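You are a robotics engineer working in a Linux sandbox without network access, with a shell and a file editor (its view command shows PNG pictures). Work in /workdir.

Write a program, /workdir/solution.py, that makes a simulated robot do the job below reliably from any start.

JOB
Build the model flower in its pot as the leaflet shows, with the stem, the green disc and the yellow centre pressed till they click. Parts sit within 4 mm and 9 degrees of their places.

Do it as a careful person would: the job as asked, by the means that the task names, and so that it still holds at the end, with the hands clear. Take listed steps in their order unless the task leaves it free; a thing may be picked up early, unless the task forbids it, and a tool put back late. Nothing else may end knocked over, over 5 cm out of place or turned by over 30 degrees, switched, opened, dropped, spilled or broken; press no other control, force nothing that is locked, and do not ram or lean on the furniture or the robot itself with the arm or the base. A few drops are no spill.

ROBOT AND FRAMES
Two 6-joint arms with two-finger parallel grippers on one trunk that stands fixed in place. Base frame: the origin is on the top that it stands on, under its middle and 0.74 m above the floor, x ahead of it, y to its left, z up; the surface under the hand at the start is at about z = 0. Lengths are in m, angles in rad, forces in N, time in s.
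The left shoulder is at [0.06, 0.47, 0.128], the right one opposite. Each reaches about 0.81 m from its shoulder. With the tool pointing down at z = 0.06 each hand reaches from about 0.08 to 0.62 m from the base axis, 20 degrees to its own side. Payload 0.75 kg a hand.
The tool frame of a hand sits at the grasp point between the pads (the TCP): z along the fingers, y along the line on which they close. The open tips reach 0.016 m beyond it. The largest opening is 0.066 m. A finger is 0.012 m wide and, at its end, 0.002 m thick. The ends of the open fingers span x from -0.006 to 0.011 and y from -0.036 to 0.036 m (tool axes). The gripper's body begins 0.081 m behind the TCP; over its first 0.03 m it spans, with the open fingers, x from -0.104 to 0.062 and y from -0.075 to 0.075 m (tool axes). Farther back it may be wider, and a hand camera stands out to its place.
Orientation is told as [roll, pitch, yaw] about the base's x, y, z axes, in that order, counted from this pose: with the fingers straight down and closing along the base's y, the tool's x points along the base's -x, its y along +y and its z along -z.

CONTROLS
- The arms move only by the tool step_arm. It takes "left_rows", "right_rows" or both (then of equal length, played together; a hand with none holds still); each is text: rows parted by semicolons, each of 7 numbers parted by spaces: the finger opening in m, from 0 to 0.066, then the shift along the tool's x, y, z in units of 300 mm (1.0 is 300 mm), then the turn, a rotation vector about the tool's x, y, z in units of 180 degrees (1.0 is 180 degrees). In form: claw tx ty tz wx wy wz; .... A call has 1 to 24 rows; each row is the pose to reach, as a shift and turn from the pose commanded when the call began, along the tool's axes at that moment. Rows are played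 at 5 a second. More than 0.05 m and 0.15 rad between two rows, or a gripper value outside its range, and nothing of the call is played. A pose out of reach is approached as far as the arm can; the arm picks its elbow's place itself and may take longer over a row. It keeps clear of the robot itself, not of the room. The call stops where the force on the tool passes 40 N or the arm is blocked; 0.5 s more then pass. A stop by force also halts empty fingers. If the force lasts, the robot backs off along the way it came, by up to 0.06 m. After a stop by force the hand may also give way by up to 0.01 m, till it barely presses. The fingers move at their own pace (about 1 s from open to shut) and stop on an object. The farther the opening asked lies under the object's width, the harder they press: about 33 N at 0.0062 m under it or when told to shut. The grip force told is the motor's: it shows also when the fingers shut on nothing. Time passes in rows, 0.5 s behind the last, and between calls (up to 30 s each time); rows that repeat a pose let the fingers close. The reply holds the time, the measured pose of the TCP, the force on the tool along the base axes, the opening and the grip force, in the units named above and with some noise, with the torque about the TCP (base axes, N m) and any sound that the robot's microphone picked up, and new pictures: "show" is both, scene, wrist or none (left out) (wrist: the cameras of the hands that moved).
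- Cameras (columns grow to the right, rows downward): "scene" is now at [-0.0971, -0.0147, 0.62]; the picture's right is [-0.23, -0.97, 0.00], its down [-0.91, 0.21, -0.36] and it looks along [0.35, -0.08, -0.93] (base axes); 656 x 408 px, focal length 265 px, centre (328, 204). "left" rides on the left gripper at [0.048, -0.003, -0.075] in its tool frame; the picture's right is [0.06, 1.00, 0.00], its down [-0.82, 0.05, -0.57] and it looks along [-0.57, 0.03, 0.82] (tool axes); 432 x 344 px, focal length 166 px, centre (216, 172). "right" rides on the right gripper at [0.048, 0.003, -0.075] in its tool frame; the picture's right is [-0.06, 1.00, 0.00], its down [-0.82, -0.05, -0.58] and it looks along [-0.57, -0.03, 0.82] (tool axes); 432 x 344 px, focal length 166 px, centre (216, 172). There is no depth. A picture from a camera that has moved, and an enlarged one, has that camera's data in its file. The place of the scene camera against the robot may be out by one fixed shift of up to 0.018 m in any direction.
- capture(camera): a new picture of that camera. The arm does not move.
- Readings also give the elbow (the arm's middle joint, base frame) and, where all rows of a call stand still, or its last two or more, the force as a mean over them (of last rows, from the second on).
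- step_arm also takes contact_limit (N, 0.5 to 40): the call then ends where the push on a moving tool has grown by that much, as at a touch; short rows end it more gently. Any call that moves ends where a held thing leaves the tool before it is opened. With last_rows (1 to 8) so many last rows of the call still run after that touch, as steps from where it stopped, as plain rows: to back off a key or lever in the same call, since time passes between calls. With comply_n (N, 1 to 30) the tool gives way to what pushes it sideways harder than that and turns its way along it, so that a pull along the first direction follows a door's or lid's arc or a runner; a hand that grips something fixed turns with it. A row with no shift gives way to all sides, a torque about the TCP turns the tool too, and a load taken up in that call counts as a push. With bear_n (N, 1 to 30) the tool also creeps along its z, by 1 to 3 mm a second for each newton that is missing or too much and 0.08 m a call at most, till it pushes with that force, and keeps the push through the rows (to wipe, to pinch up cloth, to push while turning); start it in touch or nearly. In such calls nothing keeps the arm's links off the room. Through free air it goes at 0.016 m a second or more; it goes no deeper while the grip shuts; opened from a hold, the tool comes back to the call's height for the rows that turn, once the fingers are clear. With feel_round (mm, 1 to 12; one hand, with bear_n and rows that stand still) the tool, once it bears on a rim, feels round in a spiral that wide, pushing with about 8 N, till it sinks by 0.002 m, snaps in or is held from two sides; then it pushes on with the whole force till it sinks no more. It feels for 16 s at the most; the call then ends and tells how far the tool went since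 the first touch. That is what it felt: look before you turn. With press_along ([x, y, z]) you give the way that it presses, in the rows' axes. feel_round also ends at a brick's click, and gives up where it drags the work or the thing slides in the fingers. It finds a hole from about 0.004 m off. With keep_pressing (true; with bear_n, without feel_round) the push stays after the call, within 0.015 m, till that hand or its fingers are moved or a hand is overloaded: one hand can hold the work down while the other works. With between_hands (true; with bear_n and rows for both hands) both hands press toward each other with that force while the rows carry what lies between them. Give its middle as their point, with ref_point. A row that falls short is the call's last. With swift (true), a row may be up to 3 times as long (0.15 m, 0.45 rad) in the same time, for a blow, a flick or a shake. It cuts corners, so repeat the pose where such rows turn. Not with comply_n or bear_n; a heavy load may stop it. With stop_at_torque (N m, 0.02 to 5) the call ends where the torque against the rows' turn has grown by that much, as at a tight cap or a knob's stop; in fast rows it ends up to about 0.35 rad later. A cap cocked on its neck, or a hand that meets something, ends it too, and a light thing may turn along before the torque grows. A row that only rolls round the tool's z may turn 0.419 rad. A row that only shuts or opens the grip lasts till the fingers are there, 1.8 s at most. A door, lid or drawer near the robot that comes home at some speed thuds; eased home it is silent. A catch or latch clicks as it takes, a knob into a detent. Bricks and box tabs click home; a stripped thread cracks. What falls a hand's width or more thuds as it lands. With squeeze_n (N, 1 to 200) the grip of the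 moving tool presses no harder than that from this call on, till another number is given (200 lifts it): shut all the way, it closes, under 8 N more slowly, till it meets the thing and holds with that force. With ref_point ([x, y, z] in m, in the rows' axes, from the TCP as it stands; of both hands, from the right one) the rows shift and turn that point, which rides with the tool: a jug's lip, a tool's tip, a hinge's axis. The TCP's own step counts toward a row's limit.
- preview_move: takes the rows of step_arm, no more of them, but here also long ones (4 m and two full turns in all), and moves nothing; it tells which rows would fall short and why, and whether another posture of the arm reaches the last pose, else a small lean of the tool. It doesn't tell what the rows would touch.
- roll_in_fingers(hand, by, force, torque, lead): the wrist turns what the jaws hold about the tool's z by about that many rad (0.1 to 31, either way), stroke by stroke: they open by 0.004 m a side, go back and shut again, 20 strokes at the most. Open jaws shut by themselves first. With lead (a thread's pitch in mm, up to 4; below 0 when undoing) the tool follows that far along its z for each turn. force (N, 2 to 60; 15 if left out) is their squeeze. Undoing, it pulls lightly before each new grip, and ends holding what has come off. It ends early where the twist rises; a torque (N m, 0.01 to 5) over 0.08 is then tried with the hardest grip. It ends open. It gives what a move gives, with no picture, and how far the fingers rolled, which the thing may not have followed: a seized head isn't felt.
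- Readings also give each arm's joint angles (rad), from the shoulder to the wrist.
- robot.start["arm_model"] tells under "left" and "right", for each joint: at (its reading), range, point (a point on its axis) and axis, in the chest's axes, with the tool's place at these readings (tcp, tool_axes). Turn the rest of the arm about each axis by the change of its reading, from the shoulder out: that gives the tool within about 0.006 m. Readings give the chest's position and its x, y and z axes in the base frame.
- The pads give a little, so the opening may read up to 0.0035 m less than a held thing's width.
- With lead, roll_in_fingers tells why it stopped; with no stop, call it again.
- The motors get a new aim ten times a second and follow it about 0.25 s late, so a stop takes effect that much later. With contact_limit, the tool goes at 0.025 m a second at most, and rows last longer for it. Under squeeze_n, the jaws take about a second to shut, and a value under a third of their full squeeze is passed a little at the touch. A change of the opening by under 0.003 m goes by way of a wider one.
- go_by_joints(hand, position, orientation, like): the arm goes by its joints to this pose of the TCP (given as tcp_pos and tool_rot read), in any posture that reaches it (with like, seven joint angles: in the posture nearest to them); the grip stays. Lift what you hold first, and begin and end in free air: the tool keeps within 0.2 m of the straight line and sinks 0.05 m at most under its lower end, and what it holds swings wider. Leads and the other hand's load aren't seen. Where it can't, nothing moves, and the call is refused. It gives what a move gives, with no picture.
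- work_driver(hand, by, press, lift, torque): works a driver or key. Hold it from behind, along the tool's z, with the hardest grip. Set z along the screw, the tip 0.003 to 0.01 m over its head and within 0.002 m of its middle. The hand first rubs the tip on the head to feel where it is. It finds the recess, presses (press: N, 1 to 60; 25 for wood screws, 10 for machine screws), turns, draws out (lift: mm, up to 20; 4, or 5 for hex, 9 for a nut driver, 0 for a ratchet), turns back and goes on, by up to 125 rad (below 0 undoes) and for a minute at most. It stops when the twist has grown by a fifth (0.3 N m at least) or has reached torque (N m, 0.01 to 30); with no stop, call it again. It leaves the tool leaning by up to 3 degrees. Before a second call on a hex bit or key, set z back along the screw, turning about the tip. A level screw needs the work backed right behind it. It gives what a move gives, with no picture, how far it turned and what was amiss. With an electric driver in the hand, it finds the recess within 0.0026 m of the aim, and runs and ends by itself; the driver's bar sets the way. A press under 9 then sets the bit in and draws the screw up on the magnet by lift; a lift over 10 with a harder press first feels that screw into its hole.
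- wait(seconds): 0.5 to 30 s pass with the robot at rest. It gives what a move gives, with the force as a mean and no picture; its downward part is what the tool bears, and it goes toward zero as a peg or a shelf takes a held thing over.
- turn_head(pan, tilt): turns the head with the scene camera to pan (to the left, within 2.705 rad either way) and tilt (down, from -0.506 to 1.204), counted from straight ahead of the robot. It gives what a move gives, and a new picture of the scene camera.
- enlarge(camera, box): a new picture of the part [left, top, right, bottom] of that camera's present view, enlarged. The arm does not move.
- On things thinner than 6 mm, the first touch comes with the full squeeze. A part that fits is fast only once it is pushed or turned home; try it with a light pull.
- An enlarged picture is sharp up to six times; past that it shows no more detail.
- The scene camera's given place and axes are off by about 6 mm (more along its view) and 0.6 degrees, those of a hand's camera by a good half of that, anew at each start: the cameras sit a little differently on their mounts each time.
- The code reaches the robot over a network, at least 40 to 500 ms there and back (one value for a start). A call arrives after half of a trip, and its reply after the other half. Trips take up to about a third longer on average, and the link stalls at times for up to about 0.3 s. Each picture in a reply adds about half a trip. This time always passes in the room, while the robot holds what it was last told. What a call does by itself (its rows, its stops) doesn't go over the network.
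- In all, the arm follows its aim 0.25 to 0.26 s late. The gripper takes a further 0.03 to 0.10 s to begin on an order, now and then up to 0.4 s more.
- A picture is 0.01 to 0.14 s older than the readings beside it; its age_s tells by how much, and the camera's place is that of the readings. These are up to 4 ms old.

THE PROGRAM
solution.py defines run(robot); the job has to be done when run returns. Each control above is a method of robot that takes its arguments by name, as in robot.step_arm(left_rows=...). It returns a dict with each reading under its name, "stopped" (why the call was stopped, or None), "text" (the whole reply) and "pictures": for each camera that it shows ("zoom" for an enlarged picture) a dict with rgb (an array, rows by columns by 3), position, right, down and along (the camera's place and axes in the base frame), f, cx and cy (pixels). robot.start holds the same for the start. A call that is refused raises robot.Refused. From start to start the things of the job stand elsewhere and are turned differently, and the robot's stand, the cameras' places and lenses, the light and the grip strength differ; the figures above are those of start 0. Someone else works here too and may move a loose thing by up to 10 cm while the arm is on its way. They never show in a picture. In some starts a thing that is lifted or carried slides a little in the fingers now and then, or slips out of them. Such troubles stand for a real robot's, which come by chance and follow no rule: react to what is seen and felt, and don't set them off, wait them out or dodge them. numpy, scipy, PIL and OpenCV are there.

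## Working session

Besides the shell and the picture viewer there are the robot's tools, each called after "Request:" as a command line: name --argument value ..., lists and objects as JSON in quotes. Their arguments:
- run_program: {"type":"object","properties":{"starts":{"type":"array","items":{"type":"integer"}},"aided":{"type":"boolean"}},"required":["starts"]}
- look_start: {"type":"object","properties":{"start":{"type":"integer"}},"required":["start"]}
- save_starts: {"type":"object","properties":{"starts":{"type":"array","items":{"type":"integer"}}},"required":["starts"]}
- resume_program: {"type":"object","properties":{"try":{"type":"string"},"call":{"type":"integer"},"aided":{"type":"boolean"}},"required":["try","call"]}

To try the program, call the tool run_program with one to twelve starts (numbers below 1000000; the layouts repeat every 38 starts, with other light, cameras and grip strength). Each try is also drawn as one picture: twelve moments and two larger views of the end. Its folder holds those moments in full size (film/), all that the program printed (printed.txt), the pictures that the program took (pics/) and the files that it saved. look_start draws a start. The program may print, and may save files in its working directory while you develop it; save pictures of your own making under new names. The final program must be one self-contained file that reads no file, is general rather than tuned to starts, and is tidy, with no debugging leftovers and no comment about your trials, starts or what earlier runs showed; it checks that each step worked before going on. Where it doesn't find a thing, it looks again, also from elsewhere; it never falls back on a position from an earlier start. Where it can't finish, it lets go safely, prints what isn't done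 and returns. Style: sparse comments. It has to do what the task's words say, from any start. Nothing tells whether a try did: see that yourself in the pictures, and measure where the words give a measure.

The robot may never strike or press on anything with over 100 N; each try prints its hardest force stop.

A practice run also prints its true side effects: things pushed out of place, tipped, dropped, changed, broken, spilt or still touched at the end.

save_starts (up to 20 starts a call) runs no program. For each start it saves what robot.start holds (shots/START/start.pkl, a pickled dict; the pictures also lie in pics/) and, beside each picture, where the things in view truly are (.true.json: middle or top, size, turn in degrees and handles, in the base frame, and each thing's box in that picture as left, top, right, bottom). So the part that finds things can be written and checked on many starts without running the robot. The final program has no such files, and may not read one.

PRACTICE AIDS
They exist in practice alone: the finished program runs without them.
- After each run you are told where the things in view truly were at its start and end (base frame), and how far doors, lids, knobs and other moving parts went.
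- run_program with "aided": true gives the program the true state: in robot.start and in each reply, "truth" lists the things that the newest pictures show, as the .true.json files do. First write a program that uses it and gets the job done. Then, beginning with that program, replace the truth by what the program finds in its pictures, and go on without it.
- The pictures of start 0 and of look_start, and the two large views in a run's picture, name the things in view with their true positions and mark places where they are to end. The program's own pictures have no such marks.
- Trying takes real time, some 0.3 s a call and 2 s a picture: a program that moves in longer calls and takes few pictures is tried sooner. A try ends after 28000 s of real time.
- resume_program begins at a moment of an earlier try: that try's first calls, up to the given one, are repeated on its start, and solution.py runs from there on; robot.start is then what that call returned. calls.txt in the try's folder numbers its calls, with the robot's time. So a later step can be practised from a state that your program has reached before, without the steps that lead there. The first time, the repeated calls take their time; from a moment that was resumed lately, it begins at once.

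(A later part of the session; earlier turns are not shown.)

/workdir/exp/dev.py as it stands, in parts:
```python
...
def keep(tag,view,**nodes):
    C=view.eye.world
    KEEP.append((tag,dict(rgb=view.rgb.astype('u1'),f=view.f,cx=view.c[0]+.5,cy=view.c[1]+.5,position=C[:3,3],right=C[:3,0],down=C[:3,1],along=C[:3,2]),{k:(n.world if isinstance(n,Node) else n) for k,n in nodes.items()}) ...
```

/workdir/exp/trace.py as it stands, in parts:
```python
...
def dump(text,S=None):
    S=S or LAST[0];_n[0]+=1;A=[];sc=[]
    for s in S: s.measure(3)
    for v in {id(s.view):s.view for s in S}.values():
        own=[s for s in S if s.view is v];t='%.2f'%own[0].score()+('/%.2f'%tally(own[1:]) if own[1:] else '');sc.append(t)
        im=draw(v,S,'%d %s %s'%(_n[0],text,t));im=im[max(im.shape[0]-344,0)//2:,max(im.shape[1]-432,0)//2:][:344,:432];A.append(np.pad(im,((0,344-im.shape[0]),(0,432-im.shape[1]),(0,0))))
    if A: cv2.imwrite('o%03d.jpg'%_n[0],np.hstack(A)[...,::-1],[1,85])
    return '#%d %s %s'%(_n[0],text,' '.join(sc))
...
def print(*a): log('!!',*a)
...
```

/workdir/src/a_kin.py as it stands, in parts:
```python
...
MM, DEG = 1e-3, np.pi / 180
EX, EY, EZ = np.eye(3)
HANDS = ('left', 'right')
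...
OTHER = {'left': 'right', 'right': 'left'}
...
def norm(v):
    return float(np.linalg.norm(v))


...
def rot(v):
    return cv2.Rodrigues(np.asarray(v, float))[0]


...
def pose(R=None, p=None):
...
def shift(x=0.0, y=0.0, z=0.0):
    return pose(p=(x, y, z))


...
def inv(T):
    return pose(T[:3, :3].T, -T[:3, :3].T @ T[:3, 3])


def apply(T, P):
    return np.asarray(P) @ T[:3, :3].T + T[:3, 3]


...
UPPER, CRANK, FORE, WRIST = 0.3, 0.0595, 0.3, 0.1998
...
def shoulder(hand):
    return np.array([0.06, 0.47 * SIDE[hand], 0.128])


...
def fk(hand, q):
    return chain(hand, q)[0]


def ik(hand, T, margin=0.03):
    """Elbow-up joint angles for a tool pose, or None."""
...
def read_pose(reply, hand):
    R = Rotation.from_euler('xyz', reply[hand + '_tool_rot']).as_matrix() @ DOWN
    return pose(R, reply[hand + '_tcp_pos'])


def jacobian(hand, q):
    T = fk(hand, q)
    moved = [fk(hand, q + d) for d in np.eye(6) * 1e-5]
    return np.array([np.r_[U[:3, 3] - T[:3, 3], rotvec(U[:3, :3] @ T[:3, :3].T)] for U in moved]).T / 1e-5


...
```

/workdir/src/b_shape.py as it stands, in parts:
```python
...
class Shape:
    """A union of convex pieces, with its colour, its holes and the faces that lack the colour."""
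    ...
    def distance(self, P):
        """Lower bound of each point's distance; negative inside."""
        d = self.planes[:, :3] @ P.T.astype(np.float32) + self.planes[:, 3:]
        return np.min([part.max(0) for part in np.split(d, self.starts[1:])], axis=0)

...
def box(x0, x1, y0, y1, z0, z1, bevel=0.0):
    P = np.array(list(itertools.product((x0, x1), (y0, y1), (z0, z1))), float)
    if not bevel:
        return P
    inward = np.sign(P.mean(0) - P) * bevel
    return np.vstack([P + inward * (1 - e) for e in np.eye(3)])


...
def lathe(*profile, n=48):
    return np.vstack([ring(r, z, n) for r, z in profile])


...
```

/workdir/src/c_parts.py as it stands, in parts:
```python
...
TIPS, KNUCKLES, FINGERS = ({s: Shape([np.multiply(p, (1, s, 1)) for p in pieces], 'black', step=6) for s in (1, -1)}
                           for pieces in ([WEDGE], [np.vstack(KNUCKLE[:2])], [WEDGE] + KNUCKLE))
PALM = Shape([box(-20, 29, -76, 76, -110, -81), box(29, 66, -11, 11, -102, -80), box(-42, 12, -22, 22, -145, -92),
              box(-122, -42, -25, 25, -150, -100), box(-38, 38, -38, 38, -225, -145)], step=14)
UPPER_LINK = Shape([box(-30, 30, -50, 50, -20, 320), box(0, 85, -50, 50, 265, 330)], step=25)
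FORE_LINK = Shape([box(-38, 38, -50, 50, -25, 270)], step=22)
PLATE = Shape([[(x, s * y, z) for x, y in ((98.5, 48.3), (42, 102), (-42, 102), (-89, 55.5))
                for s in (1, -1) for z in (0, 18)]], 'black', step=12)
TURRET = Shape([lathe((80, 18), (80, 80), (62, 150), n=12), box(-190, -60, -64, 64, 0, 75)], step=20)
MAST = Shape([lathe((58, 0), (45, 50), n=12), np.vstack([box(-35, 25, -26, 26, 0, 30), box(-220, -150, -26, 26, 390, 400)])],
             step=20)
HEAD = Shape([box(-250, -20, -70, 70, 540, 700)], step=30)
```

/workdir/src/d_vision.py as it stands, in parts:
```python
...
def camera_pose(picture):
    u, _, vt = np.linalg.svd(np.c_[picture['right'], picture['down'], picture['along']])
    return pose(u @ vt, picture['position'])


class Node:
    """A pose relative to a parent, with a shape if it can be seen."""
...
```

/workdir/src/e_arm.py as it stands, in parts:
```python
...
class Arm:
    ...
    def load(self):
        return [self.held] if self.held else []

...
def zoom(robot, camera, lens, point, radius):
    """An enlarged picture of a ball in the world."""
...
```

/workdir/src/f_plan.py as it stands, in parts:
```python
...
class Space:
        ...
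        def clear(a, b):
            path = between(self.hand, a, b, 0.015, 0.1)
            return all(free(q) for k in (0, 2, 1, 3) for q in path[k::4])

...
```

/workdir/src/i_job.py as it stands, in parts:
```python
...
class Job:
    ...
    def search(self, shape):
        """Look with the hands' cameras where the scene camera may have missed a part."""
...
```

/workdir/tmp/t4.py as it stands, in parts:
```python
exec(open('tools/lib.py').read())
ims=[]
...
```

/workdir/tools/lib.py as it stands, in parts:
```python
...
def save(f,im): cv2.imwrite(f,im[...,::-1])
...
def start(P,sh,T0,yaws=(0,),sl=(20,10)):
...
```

Request:
run_program --starts '[5,6,7,9]' --aided true

```text
start 5: the program ran to its end; ended at 439 s after 383 calls; force stops 0; side effects: none; picture: runs/024_start5/film.png
truly, at the start (base frame, m): weighted flower pot middle [0.31, 0.04, 0.033], turned -93.0 degrees; model petal middle [0.226, 0.34, 0.014], turned 156.0 degrees; model petal middle [0.157, 0.19, 0.003], turned -28.0 degrees; model petal middle [0.334, 0.244, 0.009], turned -79.0 degrees; model petal middle [0.358, 0.143, 0.006], turned -78.0 degrees; model petal middle [0.317, -0.331, 0.003], turned -31.0 degrees; model petal middle [0.54, -0.307, 0.003], turned 101.0 degrees; model petal middle [0.213, -0.125, 0.013], turned -163.0 degrees; model petal middle [0.241, -0.047, 0.003], turned -170.0 degrees; model leaf middle [0.507, 0.23, 0.014], turned 58.0 degrees; model leaf middle [0.447, -0.009, 0.005], turned 91.0 degrees; model stem middle [0.385, 0.209, 0.075], turned -85.0 degrees; slotted blossom disc middle [0.427, -0.129, 0.025], turned 38.0 degrees; yellow flower centre middle [0.249, 0.458, 0.011], turned 142.0 degrees; blossom parts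 board middle [0.33, -0.195, 0.012], turned -90.0 degrees; stem parts board middle [0.32, 0.264, 0.012], turned -85.0 degrees
truly, at the end (base frame, m): weighted flower pot middle [0.31, 0.04, 0.033], turned -93.0 degrees; model petal middle [0.226, 0.34, 0.014], turned 156.0 degrees; model petal middle [0.157, 0.19, 0.003], turned -28.0 degrees; model petal middle [0.334, 0.244, 0.009], turned -79.0 degrees; model petal middle [0.358, 0.143, 0.006], turned -78.0 degrees; model petal middle [0.317, -0.331, 0.003], turned -31.0 degrees; model petal middle [0.54, -0.307, 0.003], turned 101.0 degrees; model petal middle [0.213, -0.125, 0.013], turned -163.0 degrees; model petal middle [0.241, -0.047, 0.003], turned -170.0 degrees; model leaf middle [0.507, 0.23, 0.014], turned 58.0 degrees; model leaf middle [0.447, -0.009, 0.005], turned 91.0 degrees; model stem middle [0.385, 0.209, 0.075], turned -85.0 degrees; slotted blossom disc middle [0.427, -0.129, 0.025], turned 38.0 degrees; yellow flower centre middle [0.249, 0.458, 0.011], turned 142.0 degrees; stem parts board middle [0.32, 0.264, 0.012], turned -85.0 degrees; blossom parts board middle [0.33, -0.195, 0.012], turned -90.0 degrees

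start 6: the program ran to its end; ended at 313 s after 383 calls; force stops 0; side effects: none; picture: runs/024_start6/film.png
truly, at the start (base frame, m): weighted flower pot middle [0.252, 0.006, 0.033], turned -94.0 degrees; model petal middle [0.146, 0.143, 0.006], turned -124.0 degrees; model petal middle [0.101, 0.253, 0.011], turned 22.0 degrees; model petal middle [0.198, 0.231, 0.009], turned -63.0 degrees; model petal middle [0.263, 0.436, 0.003], turned -33.0 degrees; model petal middle [0.359, -0.232, 0.007], turned -81.0 degrees; model petal middle [0.313, -0.368, 0.003], turned -75.0 degrees; model petal middle [0.139, 0.003, 0.003], turned -34.0 degrees; model petal middle [0.089, -0.347, 0.003], turned 103.0 degrees; model leaf middle [0.315, 0.096, 0.005], turned -147.0 degrees; model leaf middle [0.058, -0.157, 0.008], turned 29.0 degrees; model stem middle [0.29, 0.215, 0.075], turned -90.0 degrees; slotted blossom disc middle [0.321, -0.115, 0.025], turned 105.0 degrees; yellow flower centre middle [0.3, 0.3, 0.017], turned -54.0 degrees; model flower leaflet middle [0.501, 0.067, 0.133], turned -90.0 degrees; blossom parts board middle [0.204, -0.19, 0.012], turned -92.0 degrees
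truly, at the end (base frame, m): weighted flower pot middle [0.252, 0.006, 0.033], turned -94.0 degrees; model petal middle [0.146, 0.143, 0.006], turned -124.0 degrees; model petal middle [0.101, 0.253, 0.011], turned 22.0 degrees; model petal middle [0.198, 0.231, 0.009], turned -63.0 degrees; model petal middle [0.263, 0.436, 0.003], turned -33.0 degrees; model petal middle [0.359, -0.232, 0.007], turned -81.0 degrees; model petal middle [0.313, -0.368, 0.003], turned -75.0 degrees; model petal middle [0.139, 0.003, 0.003], turned -34.0 degrees; model petal middle [0.089, -0.347, 0.003], turned 103.0 degrees; model leaf middle [0.315, 0.096, 0.005], turned -147.0 degrees; model leaf middle [0.058, -0.157, 0.008], turned 29.0 degrees; model stem middle [0.29, 0.215, 0.075], turned -90.0 degrees; slotted blossom disc middle [0.321, -0.115, 0.025], turned 105.0 degrees; yellow flower centre middle [0.3, 0.3, 0.017], turned -54.0 degrees; stem parts board middle [0.23, 0.275, 0.012], turned -90.0 degrees; blossom parts board middle [0.204, -0.19, 0.012], turned -92.0 degrees

start 7: the program ran to its end; ended at 444 s after 383 calls; force stops 0; side effects: none; picture: runs/024_start7/film.png
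truly, at the start (base frame, m): weighted flower pot middle [0.288, -0.042, 0.033], turned -107.0 degrees; model petal middle [0.361, 0.259, 0.009], turned -25.0 degrees; model petal middle [0.226, 0.263, 0.009], turned -4.0 degrees; model petal middle [0.282, 0.139, 0.009], turned 12.0 degrees; model petal middle [0.201, 0.069, 0.009], turned 7.0 degrees; model petal middle [0.411, -0.116, 0.003], turned 155.0 degrees; model petal middle [0.129, -0.19, 0.003], turned 34.0 degrees; model petal middle [0.362, -0.287, 0.009], turned 45.0 degrees; model petal middle [0.295, -0.378, 0.009], turned -39.0 degrees; model leaf middle [0.337, 0.368, 0.005], turned -177.0 degrees; model leaf middle [0.446, -0.505, 0.005], turned -69.0 degrees; model stem middle [0.35, 0.106, 0.075], turned -90.0 degrees; slotted blossom disc middle [0.422, -0.195, 0.025], turned -99.0 degrees; yellow flower centre middle [0.405, 0.174, 0.017], turned 64.0 degrees; stem parts board middle [0.29, 0.166, 0.012], turned -90.0 degrees; blossom parts board middle [0.33, -0.295, 0.012], turned -90.0 degrees
truly, at the end (base frame, m): weighted flower pot middle [0.288, -0.042, 0.033], turned -107.0 degrees; model petal middle [0.361, 0.259, 0.009], turned -25.0 degrees; model petal middle [0.226, 0.263, 0.009], turned -4.0 degrees; model petal middle [0.282, 0.139, 0.009], turned 12.0 degrees; model petal middle [0.201, 0.069, 0.009], turned 7.0 degrees; model petal middle [0.411, -0.116, 0.003], turned 155.0 degrees; model petal middle [0.129, -0.19, 0.003], turned 34.0 degrees; model petal middle [0.362, -0.287, 0.009], turned 45.0 degrees; model petal middle [0.295, -0.378, 0.009], turned -39.0 degrees; model leaf middle [0.337, 0.368, 0.005], turned -177.0 degrees; model leaf middle [0.446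, -0.505, 0.005], turned -69.0 degrees; model stem middle [0.35, 0.106, 0.075], turned -90.0 degrees; slotted blossom disc middle [0.422, -0.195, 0.025], turned -99.0 degrees; yellow flower centre middle [0.405, 0.174, 0.017], turned 64.0 degrees; blossom parts board middle [0.33, -0.295, 0.012], turned -90.0 degrees; stem parts board middle [0.29, 0.166, 0.012], turned -90.0 degrees

start 9: the program ran to its end; ended at 454 s after 383 calls; force stops 0; side effects: none; picture: runs/024_start9/film.png
truly, at the start (base frame, m): weighted flower pot middle [0.347, 0.011, 0.033], turned 136.0 degrees; model petal middle [0.118, 0.051, 0.003], turned -49.0 degrees; model petal middle [0.189, 0.002, 0.003], turned -98.0 degrees; model petal middle [0.004, 0.165, 0.003], turned 18.0 degrees; model petal middle [0.222, 0.173, 0.016], turned 85.0 degrees; model petal middle [0.266, -0.244, 0.009], turned -140.0 degrees; model petal middle [0.301, -0.114, 0.006], turned 75.0 degrees; model petal middle [0.475, -0.376, 0.003], turned -123.0 degrees; model petal middle [0.134, -0.29, 0.003], turned -95.0 degrees; model leaf middle [0.189, 0.297, 0.022], turned 172.0 degrees; model leaf middle [0.294, -0.366, 0.008], turned -29.0 degrees; model stem middle [0.344, 0.16, 0.075], turned -89.0 degrees; slotted blossom disc middle [0.435, -0.274, 0.019], turned -167.0 degrees; yellow flower centre middle [0.333, 0.417, 0.011], turned 126.0 degrees; stem parts board middle [0.283, 0.219, 0.012], turned -89.0 degrees; model flower leaflet middle [0.542, 0.013, 0.133], turned -89.0 degrees
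truly, at the end (base frame, m): weighted flower pot middle [0.347, 0.011, 0.033], turned 136.0 degrees; model petal middle [0.118, 0.051, 0.003], turned -49.0 degrees; model petal middle [0.189, 0.002, 0.003], turned -98.0 degrees; model petal middle [0.004, 0.165, 0.003], turned 18.0 degrees; model petal middle [0.222, 0.173, 0.016], turned 85.0 degrees; model petal middle [0.266, -0.244, 0.009], turned -140.0 degrees; model petal middle [0.301, -0.114, 0.006], turned 75.0 degrees; model petal middle [0.475, -0.376, 0.003], turned -123.0 degrees; model petal middle [0.134, -0.29, 0.003], turned -95.0 degrees; model leaf middle [0.189, 0.297, 0.022], turned 172.0 degrees; model leaf middle [0.294, -0.366, 0.008], turned -29.0 degrees; model stem middle [0.344, 0.16, 0.075], turned -89.0 degrees; slotted blossom disc middle [0.435, -0.274, 0.019], turned -167.0 degrees; yellow flower centre middle [0.333, 0.417, 0.011], turned 126.0 degrees; blossom parts board middle [0.28, -0.245, 0.012], turned -90.0 degrees; stem parts board middle [0.283, 0.219, 0.012], turned -89.0 degrees
```

View /workdir/tmp/a.png

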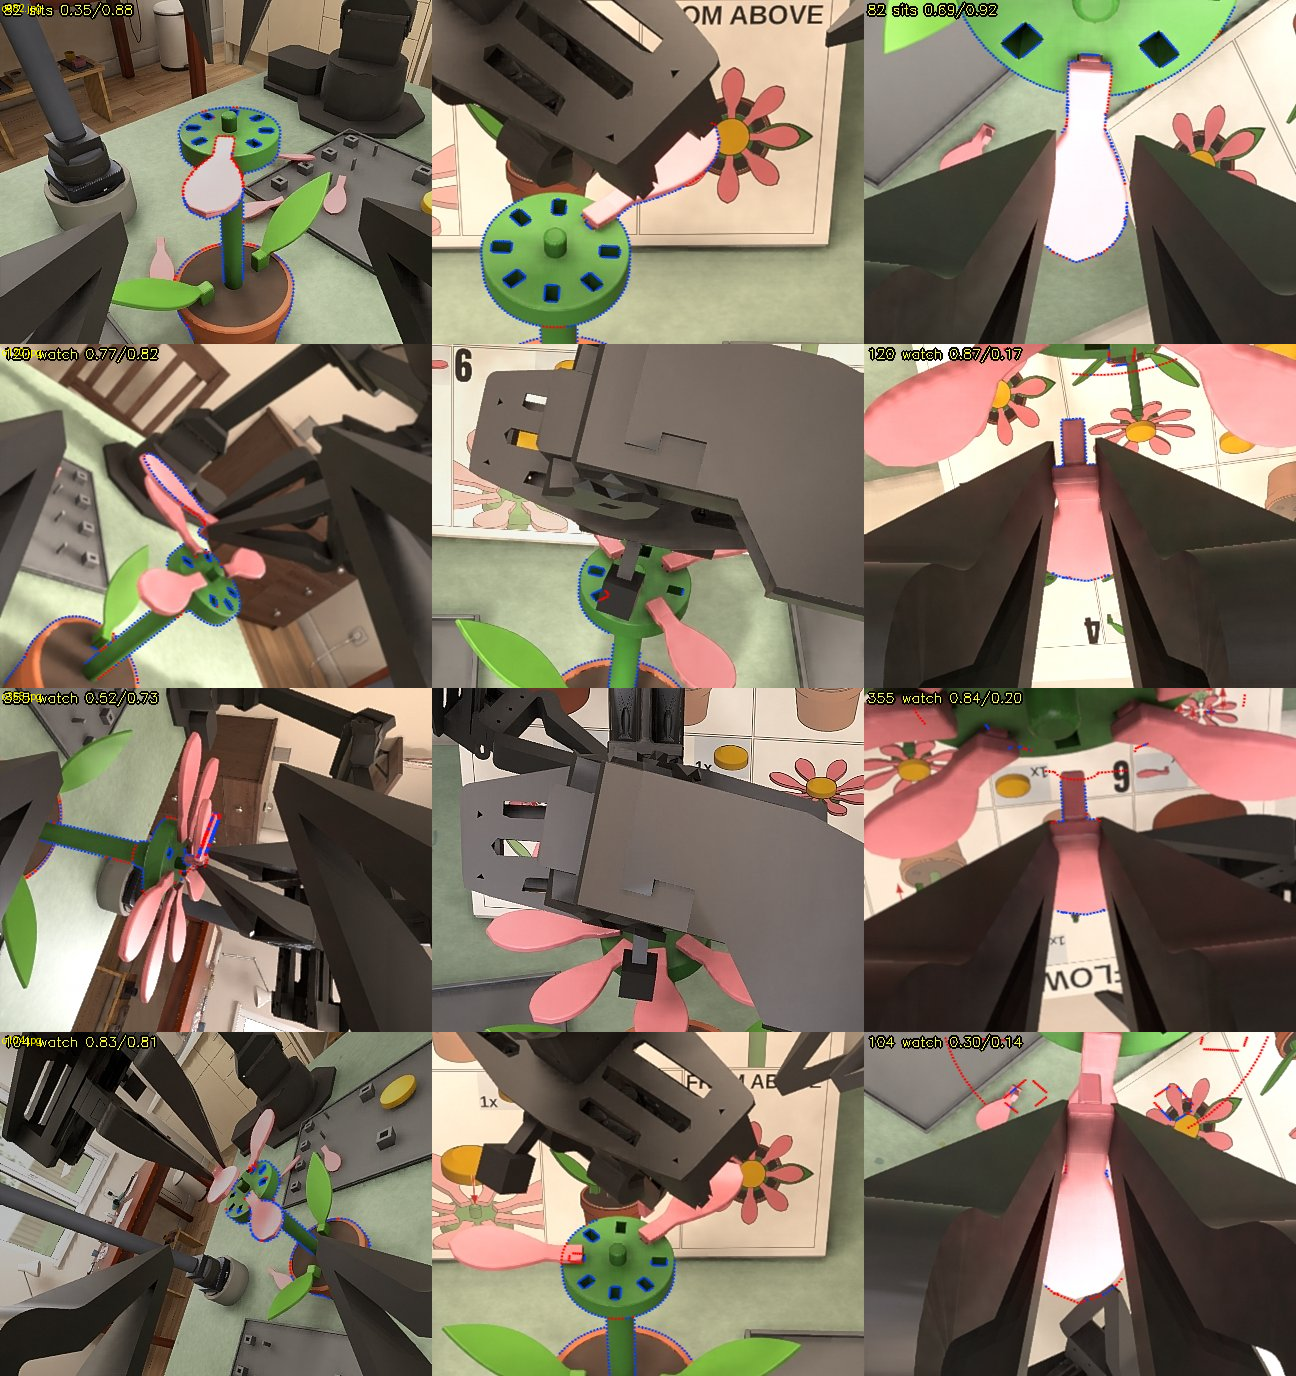

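```bash
cd /workdir; cat > tmp/t5.py <<'E'
exec(open('tools/lib.py').read())
import re
P=[];FF={}
for s in (5,6,7,9):
    p,FF[s]=pickle.load(open(f'runs/024_start{s}/keep.pkl','rb'));P+=p
print(P[0][3].keys())
import collections
C=collections.Counter(re.sub(r'[-\d\.]+(, [-\d\.]+)*','N',p[3]['text'])[:260] for p in P)
for k,v in C.most_common(6): print(v,k)
print([p[3]['text'][:600] for p in P if 'body' in p[3]['text']][:1])
for s,F in FF.items():
  for hand in HANDS:
    E=[];W=[];X=[]
    for h,p,d,q0,path,q1 in F:
        if h!=hand: continue
        last=q0;way=np.zeros(6)
        for q in path: way=np.clip(way+(q-last)/.0008,-1,1);last=q
        E.append((path[-1]-q1)*1e3);W.append(way);X.append((apply(fk(h,q1),[0,0,.03])-apply(fk(h,path[-1]),[0,0,.03]))*1e3)
    E,W,X=map(np.array,(E,W,X))
    print(s,hand[0],'+',np.array([E[W[:,j]>.99,j].mean() for j in range(6)]).round(1),'-',np.array([E[W[:,j]<-.99,j].mean() for j in range(6)]).round(1),'sd',np.array([(E[W[:,j]>.99,j].std()+E[W[:,j]<-.99,j].std())/2 for j in range(6)]).round(1),'xyz',X.mean(0).round(1),X.std(0).round(1))
E
python3 tmp/t5.py
```

```text
dict_keys(['stopped', 'text', 'every row is in reach', 'truth'])
337 every row is in reach
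126 right hand would fall short: row N (row N: the arm would meet the robot's body; short by N m and N rad; no clear posture reaches the last pose from here)
110 left hand would fall short: row N (row N: the arm would meet the robot's body; short by N m and N rad; no clear posture reaches the last pose from here)
63 right hand would fall short: row N (row N: the arm would meet the robot's body; short by N m and N rad; no clear posture reaches the last pose from here; it does with the tool turned by [N] rad about the base axes)
60 left hand would fall short: row N (row N: the arm would meet the robot's body; short by N m and N rad; no clear posture reaches the last pose from here; it does with the tool turned by [N] rad about the base axes)
48 left hand would fall short: row N (row N: joint N at its end (N is at the shoulder); short by N m and N rad; another posture of the arm reaches the last pose)
["left hand would fall short: row 20, 21, 22, 23, 24 (row 20: the arm would meet the robot's body; short by 0.024 m and 0.07 rad; no clear posture reaches the last pose from here; it does with the tool turned by [-0.367, -0.367, -0.122] rad about the base axes)"]
5 l + [-0.5  0.3  4.1 -0.8 -0.8  0.8] - [-0.9 -1.  -2.5 -1.3 -1.7 -2.8] sd [2.1 2.2 2.9 2.9 2.8 3.6] xyz [0.4 0.  0.5] [0.9 0.7 1.2]
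5 r + [-0.1  0.2  4.6  0.9 -1.7  1.1] - [-0.9 -2.6 -0.9  0.5 -1.8 -1.9] sd [2.  2.4 2.6 2.6 2.2 3. ] xyz [0.4 0.4 0.7] [0.8 0.7 1.1]
6 l + [ 0.4 -0.7  4.2 -0.4 -2.3  2.1] - [-0.9 -0.4 -1.2 -1.  -2.7 -1.1] sd [1.5 1.9 2.4 2.6 2.9 3. ] xyz [ 0.3 -0.   0.6] [0.7 0.7 1.1]
6 r + [ 0.1  0.7  4.   2.2 -2.5  0.7] - [-1.5 -2.  -0.4  0.4 -2.5 -2. ] sd [1.6 2.  2.7 2.  2.7 3.3] xyz [0.3 0.2 0.7] [0.7 0.6 1. ]
7 l + [-0.4 -0.8  2.9 -1.  -1.6  0.4] - [-0.4 -0.8  0.1 -1.1 -2.3 -0.8] sd [1.7 1.7 2.2 2.  2.8 3.5] xyz [0.3 0.1 0.3] [0.5 0.5 0.8]
7 r + [-0.1 -2.1  5.   1.7 -1.3  1.4] - [-0.9 -0.5 -1.   0.1 -2.5 -0.8] sd [1.5 1.8 2.5 2.2 2.8 2.6] xyz [0.5 0.4 0.7] [0.7 0.5 1.1]
9 l + [ 0.2 -0.5  5.   0.4 -2.3  0.7] - [-0.8 -2.  -1.2 -1.  -2.4 -0.9] sd [1.5 1.7 1.8 2.  2.4 2.8] xyz [ 0.4 -0.2  0.5] [0.8 0.7 1.1]
9 r + [-1.1 -1.5  3.8 -0.1 -1.7 -0.7] - [-1.2 -0.1 -0.1  0.4 -2.9 -1.4] sd [2.  1.8 2.4 2.1 2.7 3. ] xyz [0.1 0.3 0.6] [0.6 0.5 0.7]
```

```bash
cd /workdir; cat > tmp/t5.py <<'E'
exec(open('tools/lib.py').read())
import re
P=[];FF={}
for s in (5,6,7,9):
    p,FF[s]=pickle.load(open(f'runs/024_start{s}/keep.pkl','rb'));P+=p
F=FF[5]
for k in range(24):
    o=''
    for b in (0,3):
        h,p,d,q0,path,q1=F[24*b+k]
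        o+=' | %s dq%s e%s'%(' '.join('%4.1f'%x for x in (fk(h,q1)-fk(h,path[-1]))[:3,3]*1e3),''.join('%4.0f'%x for x in (path[-1]-q0)[[0,1,2,4]]*1e3),''.join('%3.0f'%x for x in (path[-1]-q1)[[0,1,2,3,4]]*1e3))
    print('%-12s'%str(d),o)
E
python3 tmp/t5.py
```

```text
(0, 0, 3)     |  1.3 -0.1  1.1 dq  -3  -6  96 -91 e -2 -1  5  0 -2 | -0.2  0.8 -0.0 dq   1 -10  97 -92 e -2 -4  6  2 -5
(0, 0, 0)     |  0.9 -0.4 -0.2 dq  -2  -1  14 -11 e -0  0 -1 -2  5 |  0.2  1.0  0.2 dq  -2  -4  15 -14 e -1 -2  4 -0 -0
(0, 0, -3)    |  0.3 -0.9  1.4 dq  -0   1   8  -5 e -0 -0  5  2 -1 |  0.8  1.0  1.5 dq  -1  -2  13 -10 e -1 -1  6  2 -1
(0, 0, 3)     | -0.4  0.4 -0.7 dq  -0  -1 -13  19 e  0 -1 -1 -0 -2 | -0.7  0.4  0.1 dq  -1  -2 -12  19 e -1 -2  3 -2 -4
(0, 0, 0)     |  0.3 -0.7  2.1 dq   0  -0   8 -11 e  0 -0  7  0 -5 |  0.5  1.0  0.2 dq  -1  -1  12 -14 e -0 -1  2  0  4
(0, 0, -3)    |  0.7 -0.5  1.2 dq   0   0  16 -14 e -1  0  4 -0  0 |  0.1  0.4  2.5 dq  -0  -0  11  -6 e  0  0  8 -2 -7
(0, 0, 8)     | -0.6  0.9 -1.9 dq  -1  -2 -30  36 e -0  1 -7  0  3 | -0.2 -0.6 -0.4 dq   0  -2 -26  29 e  1 -1  0 -0 -4
(0, 0, 3)     |  0.8 -1.0  2.1 dq  -0   1   8 -14 e -1  0  7  2 -1 |  0.5  0.7  1.7 dq   1  -0  16 -20 e  0  0  6 -0 -2
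(0, 0, 0)     |  0.4  0.0  0.4 dq  -1   1  16 -11 e  0 -1  3 -2 -2 | -0.1  0.4  1.5 dq   0   1  15 -12 e  0  1  4 -2 -2
(1, 0, 0)     | -0.5  1.0  0.8 dq   2   1  -0  -1 e  1  1  1 -2 -6 | -0.1  0.9  1.0 dq  -2   3   1  -1 e -1  2  0 -0  4
(1, 0, -3)    |  0.2 -0.4  1.1 dq   1   2  10 -16 e  0  1  2 -0 -0 | -0.0  0.2  0.3 dq  -1   3  10  -6 e -1 -1  3  0 -2
(0, 1, -3)    |  0.5 -0.5  0.4 dq  -0  -4   9  -2 e -0 -1  2 -0  1 | -0.4  0.3 -0.2 dq   3  -0   1  -2 e -1  0 -1  0  1
(0, 1, -6)    |  0.6 -0.7  1.1 dq  -0   0  11  -9 e -0  1  3 -0  1 | -0.6 -1.1 -0.4 dq  -1   1   8  -8 e  0  1 -3 -0 -3
(-2, -2, -6)  | -0.2  0.1 -0.9 dq  -8   5  -4   3 e  0 -0 -2 -0  2 |  0.4  0.3 -0.9 dq   0 -11  15  -8 e  0 -3  1  0  0
(-2, -2, -9)  |  0.4 -0.3  0.7 dq   0   1   6  -8 e -0  1  1  0  1 |  0.8  0.8  0.8 dq   0  -2  10  -9 e  1 -1  4  0  0
(0, 0, 10)    | -0.9  0.4 -2.8 dq   6  -5 -54  62 e  0 -1 -8  2  5 | -0.2 -0.4  0.6 dq  -1   5 -67  66 e -1  2 -1  2 -0
(5, 0, 10)    | -0.6 -0.3 -1.2 dq  10  10 -23   9 e  2 -4  2 -0 -5 | -0.6  0.4 -0.7 dq -10  12 -15   4 e -2 -2  1 -0 -2
(-5, 0, 10)   |  1.5 -1.3 -0.9 dq -18 -25  31 -13 e -0 -8  8 -2 -2 |  1.4  0.8 -0.6 dq  18 -22  29 -10 e  1 -5  5  1  1
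(0, 5, 10)    |  0.8 -1.0  0.5 dq  16 -12  15  -3 e -1 -2  5  2  1 | -0.5 -1.0  0.3 dq  -2  20 -30  11 e -1  4 -4  2 -0
(0, -5, 10)   |  0.3  0.9  1.3 dq -14  27 -36  13 e -1  4 -2 -2  0 |  0.8  0.9 -0.1 dq -14 -25  37 -12 e  1 -4  5 -2 -1
(0, 0, 3)     |  1.3 -1.2  1.4 dq   6 -10  41 -29 e -1 -3  9 -0 -2 |  0.5 -0.3  1.2 dq   8  11   7 -18 e  1  3  0  0  1
(0, 0, 2)     | -0.1 -1.0  0.4 dq  -1  -3  12  -5 e  2 -1  2 -0  1 |  0.1  0.7 -0.3 dq   1   3   3  -2 e -1 -3  3 -0 -1
(0, 0, 1)     |  0.4 -0.2  0.0 dq   2  -0   5  -2 e  1 -1  1 -3  1 |  0.4  0.9 -0.4 dq  -1  -3   6  -4 e -0 -3  3  0  1
(0, 0, 0)     |  0.5 -0.2  0.6 dq   1  -0   4  -2 e  1 -0  2 -3 -0 |  0.2  0.4  0.4 dq  -0  -3   6  -2 e -1 -2  5  2 -4
```

```bash
cd /workdir; cat > tmp/t5.py <<'E'
exec(open('tools/lib.py').read())
import re
P=[]
for s in (5,6,7,9): P+=pickle.load(open(f'runs/024_start{s}/keep.pkl','rb'))[0]
def lp(h,q):
    U=pose(rot(EZ*q[0])@rot(EY*q[1]),shoulder(h));return U,U@pose(rot(EY*q[2]),(CRANK,0,UPPER))
def body(h,q):
    T=fk(h,q);U,F=lp(h,q)
    return [Node(T,shape=PALM),Node(T@shift(y=.033),shape=FINGERS[1]),Node(T@shift(y=-.033),shape=FINGERS[-1]),Node(U,shape=UPPER_LINK),Node(F,shape=FORE_LINK)]
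def d(A,B): return min(a.shape.distance(apply(inv(a.T)@b.T,b.shape.dots)).min() for a in A for b in B)
names='hand-plate hand-turret hand-upper hand-fore hand-mast link-mast other obase fore-turret head'.split()
def feats(h,q,qo):
    b=body(h,q);base=lambda h:[Node(pose(p=shoulder(h)*[1,1,0]),shape=s) for s in (PLATE,TURRET)];m=[Node(shape=MAST)]
    return np.array([d(b[:3],base(h)[:1]),d(b[:3],base(h)[1:]),d(b[:3],b[3:4]),1,d(b[:3],m),d(b[3:],m),d(b,body(OTHER[h],qo)),d(b,base(OTHER[h])),d(b[4:],base(h)[1:]),d(b,[Node(shape=HEAD)])])*1e3
D=[];J=[]
for h,qs,qo,t in P:
    m=re.search(r'\(row (\d+): ([^;]*); short by ([\d.]+) m and ([\d.]+)',t['text'])
    if not m:
        if 'every' in t['text']: D.append((0,h,qs[-1],feats(h,qs[-1],qo),0))
        continue
    k=int(m[1])-1
    if 'body' in m[2]:
        D.append((1,h,qs[k],feats(h,qs[k],qo),float(m[3])));D.append((0,h,qs[k-1],feats(h,qs[k-1],qo),0))
    else: J.append((m[2][:20],h[0],qs[k].round(2),(qs[k]-qs[k-1]).round(2)))
pickle.dump(D,open('tmp/body.pkl','wb'))
for c,n in enumerate(names):
    ok=[x[3][c] for x in D if not x[0] and x[3].argmin()==c];bad=[x[3][c] for x in D if x[0] and x[3].argmin()==c]
    if ok and bad: print(n,len(ok),np.percentile(ok,[0,5,25,50]).round(),len(bad),np.percentile(bad,[25,50,75,90,97,100]).round())
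print(collections.Counter(j[0] for j in J))
for j in J[::12]: print(*j)
E
python3 tmp/t5.py
```

```text
hand-plate 126 [-7.  4. 16. 26.] 62 [ 3. 14. 20. 24. 31. 45.]
hand-turret 282 [-24.   1.  15.  25.] 185 [ 5. 16. 22. 27. 30. 40.]
hand-upper 28 [ 16.  48. 117. 135.] 2 [ 9. 10. 12. 13. 13. 13.]
hand-mast 257 [-18.   0.  11.  20.] 120 [-5.  0.  5. 12. 16. 46.]
link-mast 26 [-21.   0.  13.  23.] 20 [-6.  3.  9. 14. 15. 16.]
Counter({'joint 6 at its end (': 132, 'joint 4 at its end (': 8, 'the arm is stretched': 7, 'joint 2 at its end (': 3, 'joint 5 at its end (': 2, 'joint 5, 6 at its en': 1, "the arm can't take t": 1})
joint 6 at its end ( l [-1.16 -0.5   2.29 -0.01  1.67  2.07] [-0.04 -0.    0.01 -0.   -0.    0.05]
joint 6 at its end ( l [ 0.98  0.06  2.41 -0.88  1.36 -1.88] [ 0.06  0.04  0.05 -0.07 -0.03 -0.18]
joint 6 at its end ( l [-1.22  0.03  1.41  0.02  1.64  2.01] [-0.05  0.02 -0.01  0.   -0.    0.06]
joint 6 at its end ( r [ 0.98  0.29  1.73 -1.5   1.19 -1.46] [ 0.12  0.07 -0.01 -0.15 -0.06 -0.12]
joint 6 at its end ( l [ 1.16 -0.78  2.1   0.    1.69 -1.99] [ 0.03 -0.01  0.01  0.   -0.   -0.08]
joint 6 at its end ( l [-1.51  0.02  2.09  0.34  0.6   1.47] [-0.05  0.01  0.01  0.01 -0.03  0.04]
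joint 6 at its end ( r [ 1.93 -0.01  2.28 -0.36  1.6  -1.23] [ 0.18  0.03  0.04 -0.03 -0.01 -0.08]
joint 6 at its end ( l [-1.41  0.42  1.8   0.89  1.27  1.39] [-0.05  0.02 -0.    0.03 -0.01  0.03]
joint 6 at its end ( r [-1.8  -0.53  2.42 -0.12  1.12  1.63] [-0.16 -0.01  0.06 -0.01 -0.06  0.19]
joint 6 at its end ( r [ 1.28 -0.03  2.1  -0.5   0.89 -1.68] [ 0.13  0.03  0.02 -0.04 -0.07 -0.12]
joint 4 at its end ( l [ 0.17 -0.01  2.58 -2.06  0.57 -1.13] [-0.    0.01  0.02 -0.06 -0.03 -0.04]
joint 6 at its end ( l [ 2.06 -0.43  2.56 -0.27  0.89 -1.01] [ 0.06 -0.    0.02 -0.01 -0.03 -0.04]
joint 6 at its end ( r [ 1.11  0.42  1.42 -0.47  1.22 -1.94] [ 0.04  0.03 -0.01 -0.02 -0.02 -0.06]
```

```bash
cd /workdir; cat > tmp/t6.py <<'E'
exec(open('tools/lib.py').read())
D=pickle.load(open('tmp/body.pkl','rb'))
parts=[('palm%d'%i,Shape([p/MM]),np.eye(4)) for i,p in enumerate(PALM.pieces)]+[('tip',TIPS[s],shift(y=.033*s)) for s in (1,-1)]+[('kn',Shape([p/MM for p in FINGERS[s].pieces[1:]]),shift(y=.033*s)) for s in (1,-1)]
R=collections.defaultdict(lambda:([],[]))
for bad,h,q,f,sh in D:
    if f.argmin() not in (0,1,4): continue
    T=fk(h,q);o=[]
    for bn,P in (('plate',PLATE.dots+shoulder(h)*[1,1,0]),('turret',TURRET.dots+shoulder(h)*[1,1,0]),('mast',MAST.dots)):
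        for n,s,U in parts:
            dd=s.distance(apply(inv(T@U),P));o.append((dd.min()*1e3,bn,n,P[dd.argmin()]))
    d,bn,n,p=min(o,key=lambda x:x[0]);R[bn,n][bad].append(d)
    if bad and d>(17 if bn=='mast' else 30): print(h,bn,n,round(d),p,sh,T[:3,3],q)
for k,(ok,bad) in sorted(R.items()):
    print(k,'ok',len(ok),np.sort(ok)[:6].round(),'bad',len(bad),np.sort(bad)[-6:].round())
E
python3 tmp/t6.py
```

```text
left turret tip 32 [0.045 0.546 0.057] 0.009 [0.02  0.614 0.061] [ 2.052  0.034  2.346 -0.155  1.485 -0.77 ]
left plate tip 32 [0.159 0.496 0.018] 0.004 [0.188 0.53  0.058] [ 0.704  0.591  2.153 -0.197  1.914 -0.943]
right mast palm1 24 [-0.067  0.01   0.224] 0.01 [0.037 0.024 0.198] [ 1.746  0.326  1.275 -0.328  1.35   1.926]
right turret palm0 40 [ 0.06  -0.408  0.15 ] 0.004 [ 0.059 -0.235  0.047] [ 2.2   -0.186  2.692 -1.049  0.912 -0.261]
left plate kn 45 [0.138 0.403 0.018] 0.006 [0.204 0.381 0.043] [-1.155  0.539  2.237  0.505  1.732  1.726]
right turret tip 30 [ 0.02  -0.401  0.08 ] 0.015 [ 0.017 -0.327  0.077] [ 1.962 -0.216  2.419 -0.074  1.391  1.566]
left turret tip 33 [0.118 0.419 0.049] 0.007 [0.177 0.372 0.052] [-0.781  0.035  2.348  0.065  1.433 -1.446]
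right mast palm0 24 [-0.037  0.026  0.162] 0.008 [ 0.073 -0.045  0.136] [ 1.629  0.629  1.042 -0.205  1.993  0.086]
right turret tip 31 [ 0.133 -0.495  0.08 ] 0.004 [ 0.205 -0.482  0.065] [ 0.181 -0.044  2.391 -0.189  1.454  1.225]
right plate kn 31 [ 0.159 -0.444  0.   ] 0.002 [ 0.228 -0.52   0.036] [ 0.387  0.278  2.4   -0.587  1.45  -2.366]
right mast tip 46 [ 0.012 -0.05   0.017] 0.014 [ 0.108 -0.166  0.031] [ 1.935  0.294  2.244 -0.96   1.204 -0.645]
('mast', 'kn') ok 54 [-0.  5.  6.  6.  7.  8.] bad 23 [11. 12. 13. 14. 14. 17.]
('mast', 'palm0') ok 39 [-1.  3.  3.  3.  4.  8.] bad 12 [ 0.  1.  1.  3.  9. 24.]
('mast', 'palm1') ok 24 [ 3.  4.  6. 10. 10. 12.] bad 8 [ 4.  5. 10. 12. 15. 24.]
('mast', 'palm3') ok 57 [-3. -2. -1.  0.  0.  3.] bad 23 [-1.  5.  7.  9. 16. 16.]
('mast', 'palm4') ok 40 [-18.  -9.  -8.  -7.  -7.  -4.] bad 25 [2. 4. 5. 5. 5. 5.]
('mast', 'tip') ok 43 [ 3.  4.  4.  5.  6. 10.] bad 29 [ 9. 10. 10. 13. 14. 46.]
('plate', 'kn') ok 33 [2. 6. 6. 7. 9. 9.] bad 9 [ 2.  8.  9. 22. 31. 45.]
('plate', 'palm0') ok 13 [ 5.  6.  7. 16. 26. 29.] bad 3 [-1.  2. 27.]
('plate', 'palm1') ok 7 [  9.  17.  37.  40. 104. 120.] bad 1 [14.]
('plate', 'palm3') ok 17 [-7. -0.  4. 11. 12. 14.] bad 8 [-5.  0.  2.  8. 12. 20.]
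('plate', 'palm4') ok 6 [25. 26. 29. 36. 47. 62.] bad 0 []
('plate', 'tip') ok 50 [-2.  1.  3.  6.  6.  9.] bad 41 [24. 24. 24. 26. 29. 32.]
('turret', 'kn') ok 83 [-4. -2.  6.  8. 10. 10.] bad 61 [27. 27. 28. 29. 29. 29.]
('turret', 'palm0') ok 43 [ 3.  4.  6. 15. 16. 17.] bad 21 [22. 23. 23. 23. 25. 40.]
('turret', 'palm1') ok 28 [ 1.  7.  9. 12. 14. 14.] bad 12 [14. 16. 17. 20. 21. 22.]
('turret', 'palm3') ok 27 [-24. -18. -13. -11.  -9.  -8.] bad 13 [ 4.  6.  7. 18. 25. 28.]
('turret', 'palm4') ok 17 [ 1.  2. 15. 16. 19. 19.] bad 6 [-15. -10.  -8.   8.  13.  13.]
('turret', 'tip') ok 84 [-6. -6. -1.  1.  1.  2.] bad 72 [30. 30. 30. 31. 32. 33.]
```

```bash
cd /workdir; cat > tmp/t6.py <<'E'
exec(open('tools/lib.py').read())
D=pickle.load(open('tmp/body.pkl','rb'))
H=np.vstack([PALM.dots]+[FINGERS[s].dots+[0,.033*s,0] for s in (1,-1)])
pl,t0,t1=PLATE.points/MM,TURRET.pieces[0]/MM,TURRET.pieces[1]/MM
def test(name,sh,cats,off):
    R=([],[])
    for bad,h,q,f,s in D:
        if f.argmin() in cats: R[bad].append(sh.distance(apply(fk(h,q),H)-off*shoulder(h)*[1,1,0]).min()*1e3)
    ok,bad=map(np.array,R)
    print(name,'ok',np.percentile(ok,[0,2,5,10,20]).round(),'bad',np.percentile(bad,[70,80,90,95,98,100]).round(),'errs',min(((ok<t).sum()+(bad>=t).sum(),t) for t in range(-10,30)))
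test('sep',Shape([pl,t0,t1]),(0,1),1)
test('hull',Shape([np.vstack([pl,t0,t1])]),(0,1),1)
test('hull2',Shape([np.vstack([pl,t0]),t1]),(0,1),1)
test('hull3',Shape([np.vstack([pl,t0[t0[:,2]<100],t1]),t0]),(0,1),1)
test('prism',Shape([np.vstack([pl*[1,1,4.3]]),t1,t0]),(0,1),1)
test('box',Shape([box(-190,98,-102,102,0,75),t0]),(0,1),1)
test('cyl',Shape([lathe((100,0),(100,80),n=12),t1,t0]),(0,1),1)
test('mast',MAST,(4,),0)
# free-space map: closest OK points
im=np.full((300,1300,3),255,'u1')
for bad,h,q,f,s in D:
    if not bad and f.argmin() in (0,1):
        P=(apply(fk(h,q),H)-shoulder(h)*[1,1,0])*1e3;P[:,1]=abs(P[:,1])
        for k,(a,b) in enumerate(((0,20),(20,50),(50,80),(80,110),(110,150),(150,180))):
            Q=P[(P[:,2]>a)&(P[:,2]<b)&(abs(P[:,0])<200)&(P[:,1]<149)].astype(int)
            im[k//3*150+Q[:,1],k%3*420+210+Q[:,0]]=0
for k in range(6):
    for S in (pl,t0[:12],t1): cv2.polylines(im,[cv2.convexHull(np.c_[S[:,0]+k%3*420+210,np.maximum(S[:,1],0)+k//3*150].astype('i4'))],True,(255,0,0))
save('tmp/a.png',im)
E
rm -f tmp/a.png;python3 tmp/t6.py
```

```text
sep ok [-33. -10.   1.   6.  12.] bad [24. 27. 32. 34. 38. 53.] errs (np.int64(206), 3)
hull ok [-36. -18. -11.  -1.   7.] bad [17. 19. 22. 25. 30. 53.] errs (np.int64(202), 22)
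hull2 ok [-36. -11.  -0.   5.  10.] bad [17. 20. 23. 26. 30. 53.] errs (np.int64(197), 20)
hull3 ok [-33. -14.  -8.   3.   9.] bad [19. 22. 25. 28. 34. 53.] errs (np.int64(211), 1)
prism ok [-33. -12.  -3.   2.   6.] bad [ 5.  7. 10. 12. 24. 45.] errs (np.int64(145), 5)
box ok [-33. -26. -19. -13.  -6.] bad [ 2.  5.  8. 12. 17. 32.] errs (np.int64(207), -6)
cyl ok [-33. -10.  -0.   6.   9.] bad [10. 13. 15. 17. 26. 57.] errs (np.int64(167), 8)
mast ok [-21.  -8.  -0.   3.   9.] bad [ 1.  6. 13. 15. 22. 57.] errs (np.int64(53), 1)
```

View /workdir/tmp/a.png

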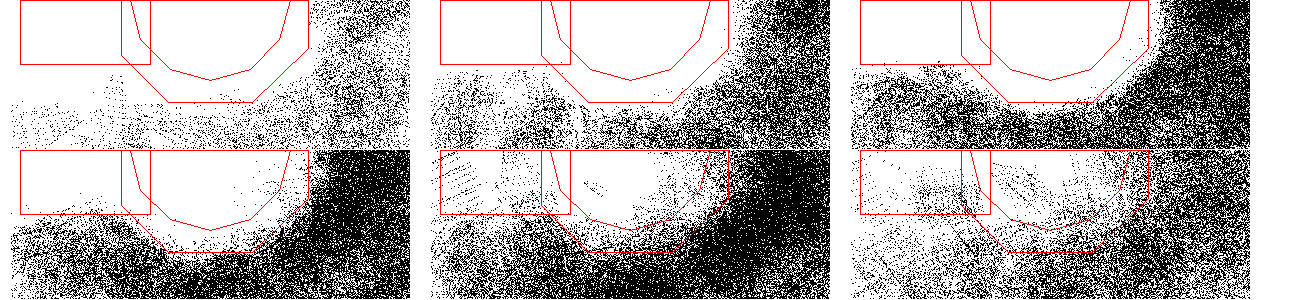

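```bash
cd /workdir; cat > tmp/t7.py <<'E'
exec(open('tools/lib.py').read())
import re
ALL={}
for s in (5,6,7):
    R=f'runs/023_start{s}/'
    times={int(l.split()[0]):float(l.split()[1]) for l in open(R+'calls.txt')}
    st=pickle.load(open(f'shots/{s}/start.pkl','rb'))
    E={h:inv(read_pose(st,h))@camera_pose(st['pictures'][h]) for h in HANDS}
    Z=[]
    for f in glob.glob(R+'pics/*zoom.json'):
        n=int(os.path.basename(f).split('_')[0]);Z.append((n,json.load(open(f))))
    Z.sort(key=lambda z:z[0]);Z=[(times.get(n,1e9),camera_pose(p)) for n,p in Z]
    tz=np.array([z[0] for z in Z]);D={h:[] for h in HANDS};hand=None;last={}
    def flush():
        for h,x in last.items(): D[h].append(x)
        last.clear()
    for l in open(R+'log.txt'):
        w=l.split();t=int(w[0])
        if s==6 and t>930 or s==5 and t>2430: break
        m=re.search(r'(take \w+|plan insert) ([lr]):',l)
        if m: hand={'l':'left','r':'right'}[m[2]];flush()
        if len(w)>2 and w[2] in('aim','watch'):
            sc=[float(x) for x in re.findall(r'\b[01]\.\d\d\b',l.split('[')[0])]
            if sc[0]<.6 or sc[-1]<.5: continue
            e=[(np.array(a.split(),float),np.array(b.split(),float)) for a,b in re.findall(r'e\[([^\]]*)\]\[([^\]]*)\]',l)]
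            if w[2]=='aim': k=[np.searchsorted(tz,t-.4)]
            else:
                k0=next(i for i in range(np.searchsorted(tz,t-.4),len(Z)) if Z[i][1][2,3]>.6 and Z[i][1][0,3]<0);k=[k0+1,k0-1]
            for kk,ee,h in zip(k,e,(hand,OTHER[hand])):
                q=ik(h,Z[kk][1]@inv(E[h]),-.05)
                if q is not None: last[h]=(q,np.r_[ee[0]*MM,ee[1]*DEG],t)
    flush()
    for h in HANDS: ALL[s,h]=D[h]
pickle.dump(ALL,open('tmp/kin.pkl','wb'))
E
python3 tmp/t7.py; cat > tmp/t8.py <<'E'
exec(open('tools/lib.py').read())
ALL=pickle.load(open('tmp/kin.pkl','rb'))
def feats(h,q,P):
    J=jacobian(h,q);T=fk(h,q);R=T[:3,:3]
    g=J[2]
    B=np.zeros((6,6));B[:3,:3]=R;B[3:,3:]=R
    return np.c_[J*np.array([P[0]]*3+[P[1]]*3)*DEG,J[:,1:5]*g[1:5]*P[2]*DEG/.3,B*np.r_[[P[3]*MM]*3,[P[4]*DEG]*3],np.eye(6)[:,:3]*P[5]*MM]
N=np.r_[[2*MM]*3,[.7*DEG]*3]
for P in ((0,0,0,0,0,0),(1,2,0,0,0,0),(1,2,.5,0,0,0),(1,2,0,3,1,0),(1,2,.5,3,1,0),(1,2,.5,3,1,3),(1,2,0,0,0,3),(1,2,0,3,1,3)):
    err=[]
    for (s,h),D in ALL.items():
        H=np.eye(19);g=np.zeros(19)
        for i,(q,e,t) in enumerate(D):
            A=feats(h,q,P);r=e-A@np.linalg.solve(H,g)
            if i>2: err.append((norm(r[:3])/MM,norm(r[3:])/DEG))
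            A=A/N[:,None];H+=A.T@A;g+=A.T@(e/N)
    print(P,len(err),np.percentile(err,[50,90,98,100],axis=0).T.round(1).tolist())
E
python3 tmp/t8.py
```

```text
(0, 0, 0, 0, 0, 0) 86 [[6.4, 17.3, 26.6, 32.0], [3.7, 7.7, 8.6, 10.3]]
(1, 2, 0, 0, 0, 0) 86 [[5.1, 14.9, 26.2, 33.6], [2.3, 4.9, 6.1, 7.3]]
(1, 2, 0.5, 0, 0, 0) 86 [[5.1, 15.1, 25.6, 30.5], [2.3, 4.7, 6.2, 7.2]]
(1, 2, 0, 3, 1, 0) 86 [[5.4, 14.9, 27.2, 32.5], [2.5, 5.1, 6.2, 7.5]]
(1, 2, 0.5, 3, 1, 0) 86 [[5.6, 15.2, 26.1, 32.3], [2.5, 4.7, 6.3, 7.5]]
(1, 2, 0.5, 3, 1, 3) 86 [[6.0, 15.0, 26.8, 32.4], [2.4, 4.8, 5.9, 7.5]]
(1, 2, 0, 0, 0, 3) 86 [[5.1, 15.0, 25.7, 33.9], [2.3, 4.8, 6.0, 7.3]]
(1, 2, 0, 3, 1, 3) 86 [[5.6, 15.0, 27.4, 32.4], [2.6, 5.0, 5.9, 7.5]]/workdir/src/a_kin.py:123: RuntimeWarning: invalid value encountered in arccos
  bend, crank = np.arccos(c), np.arctan2(CRANK, UPPER)
```

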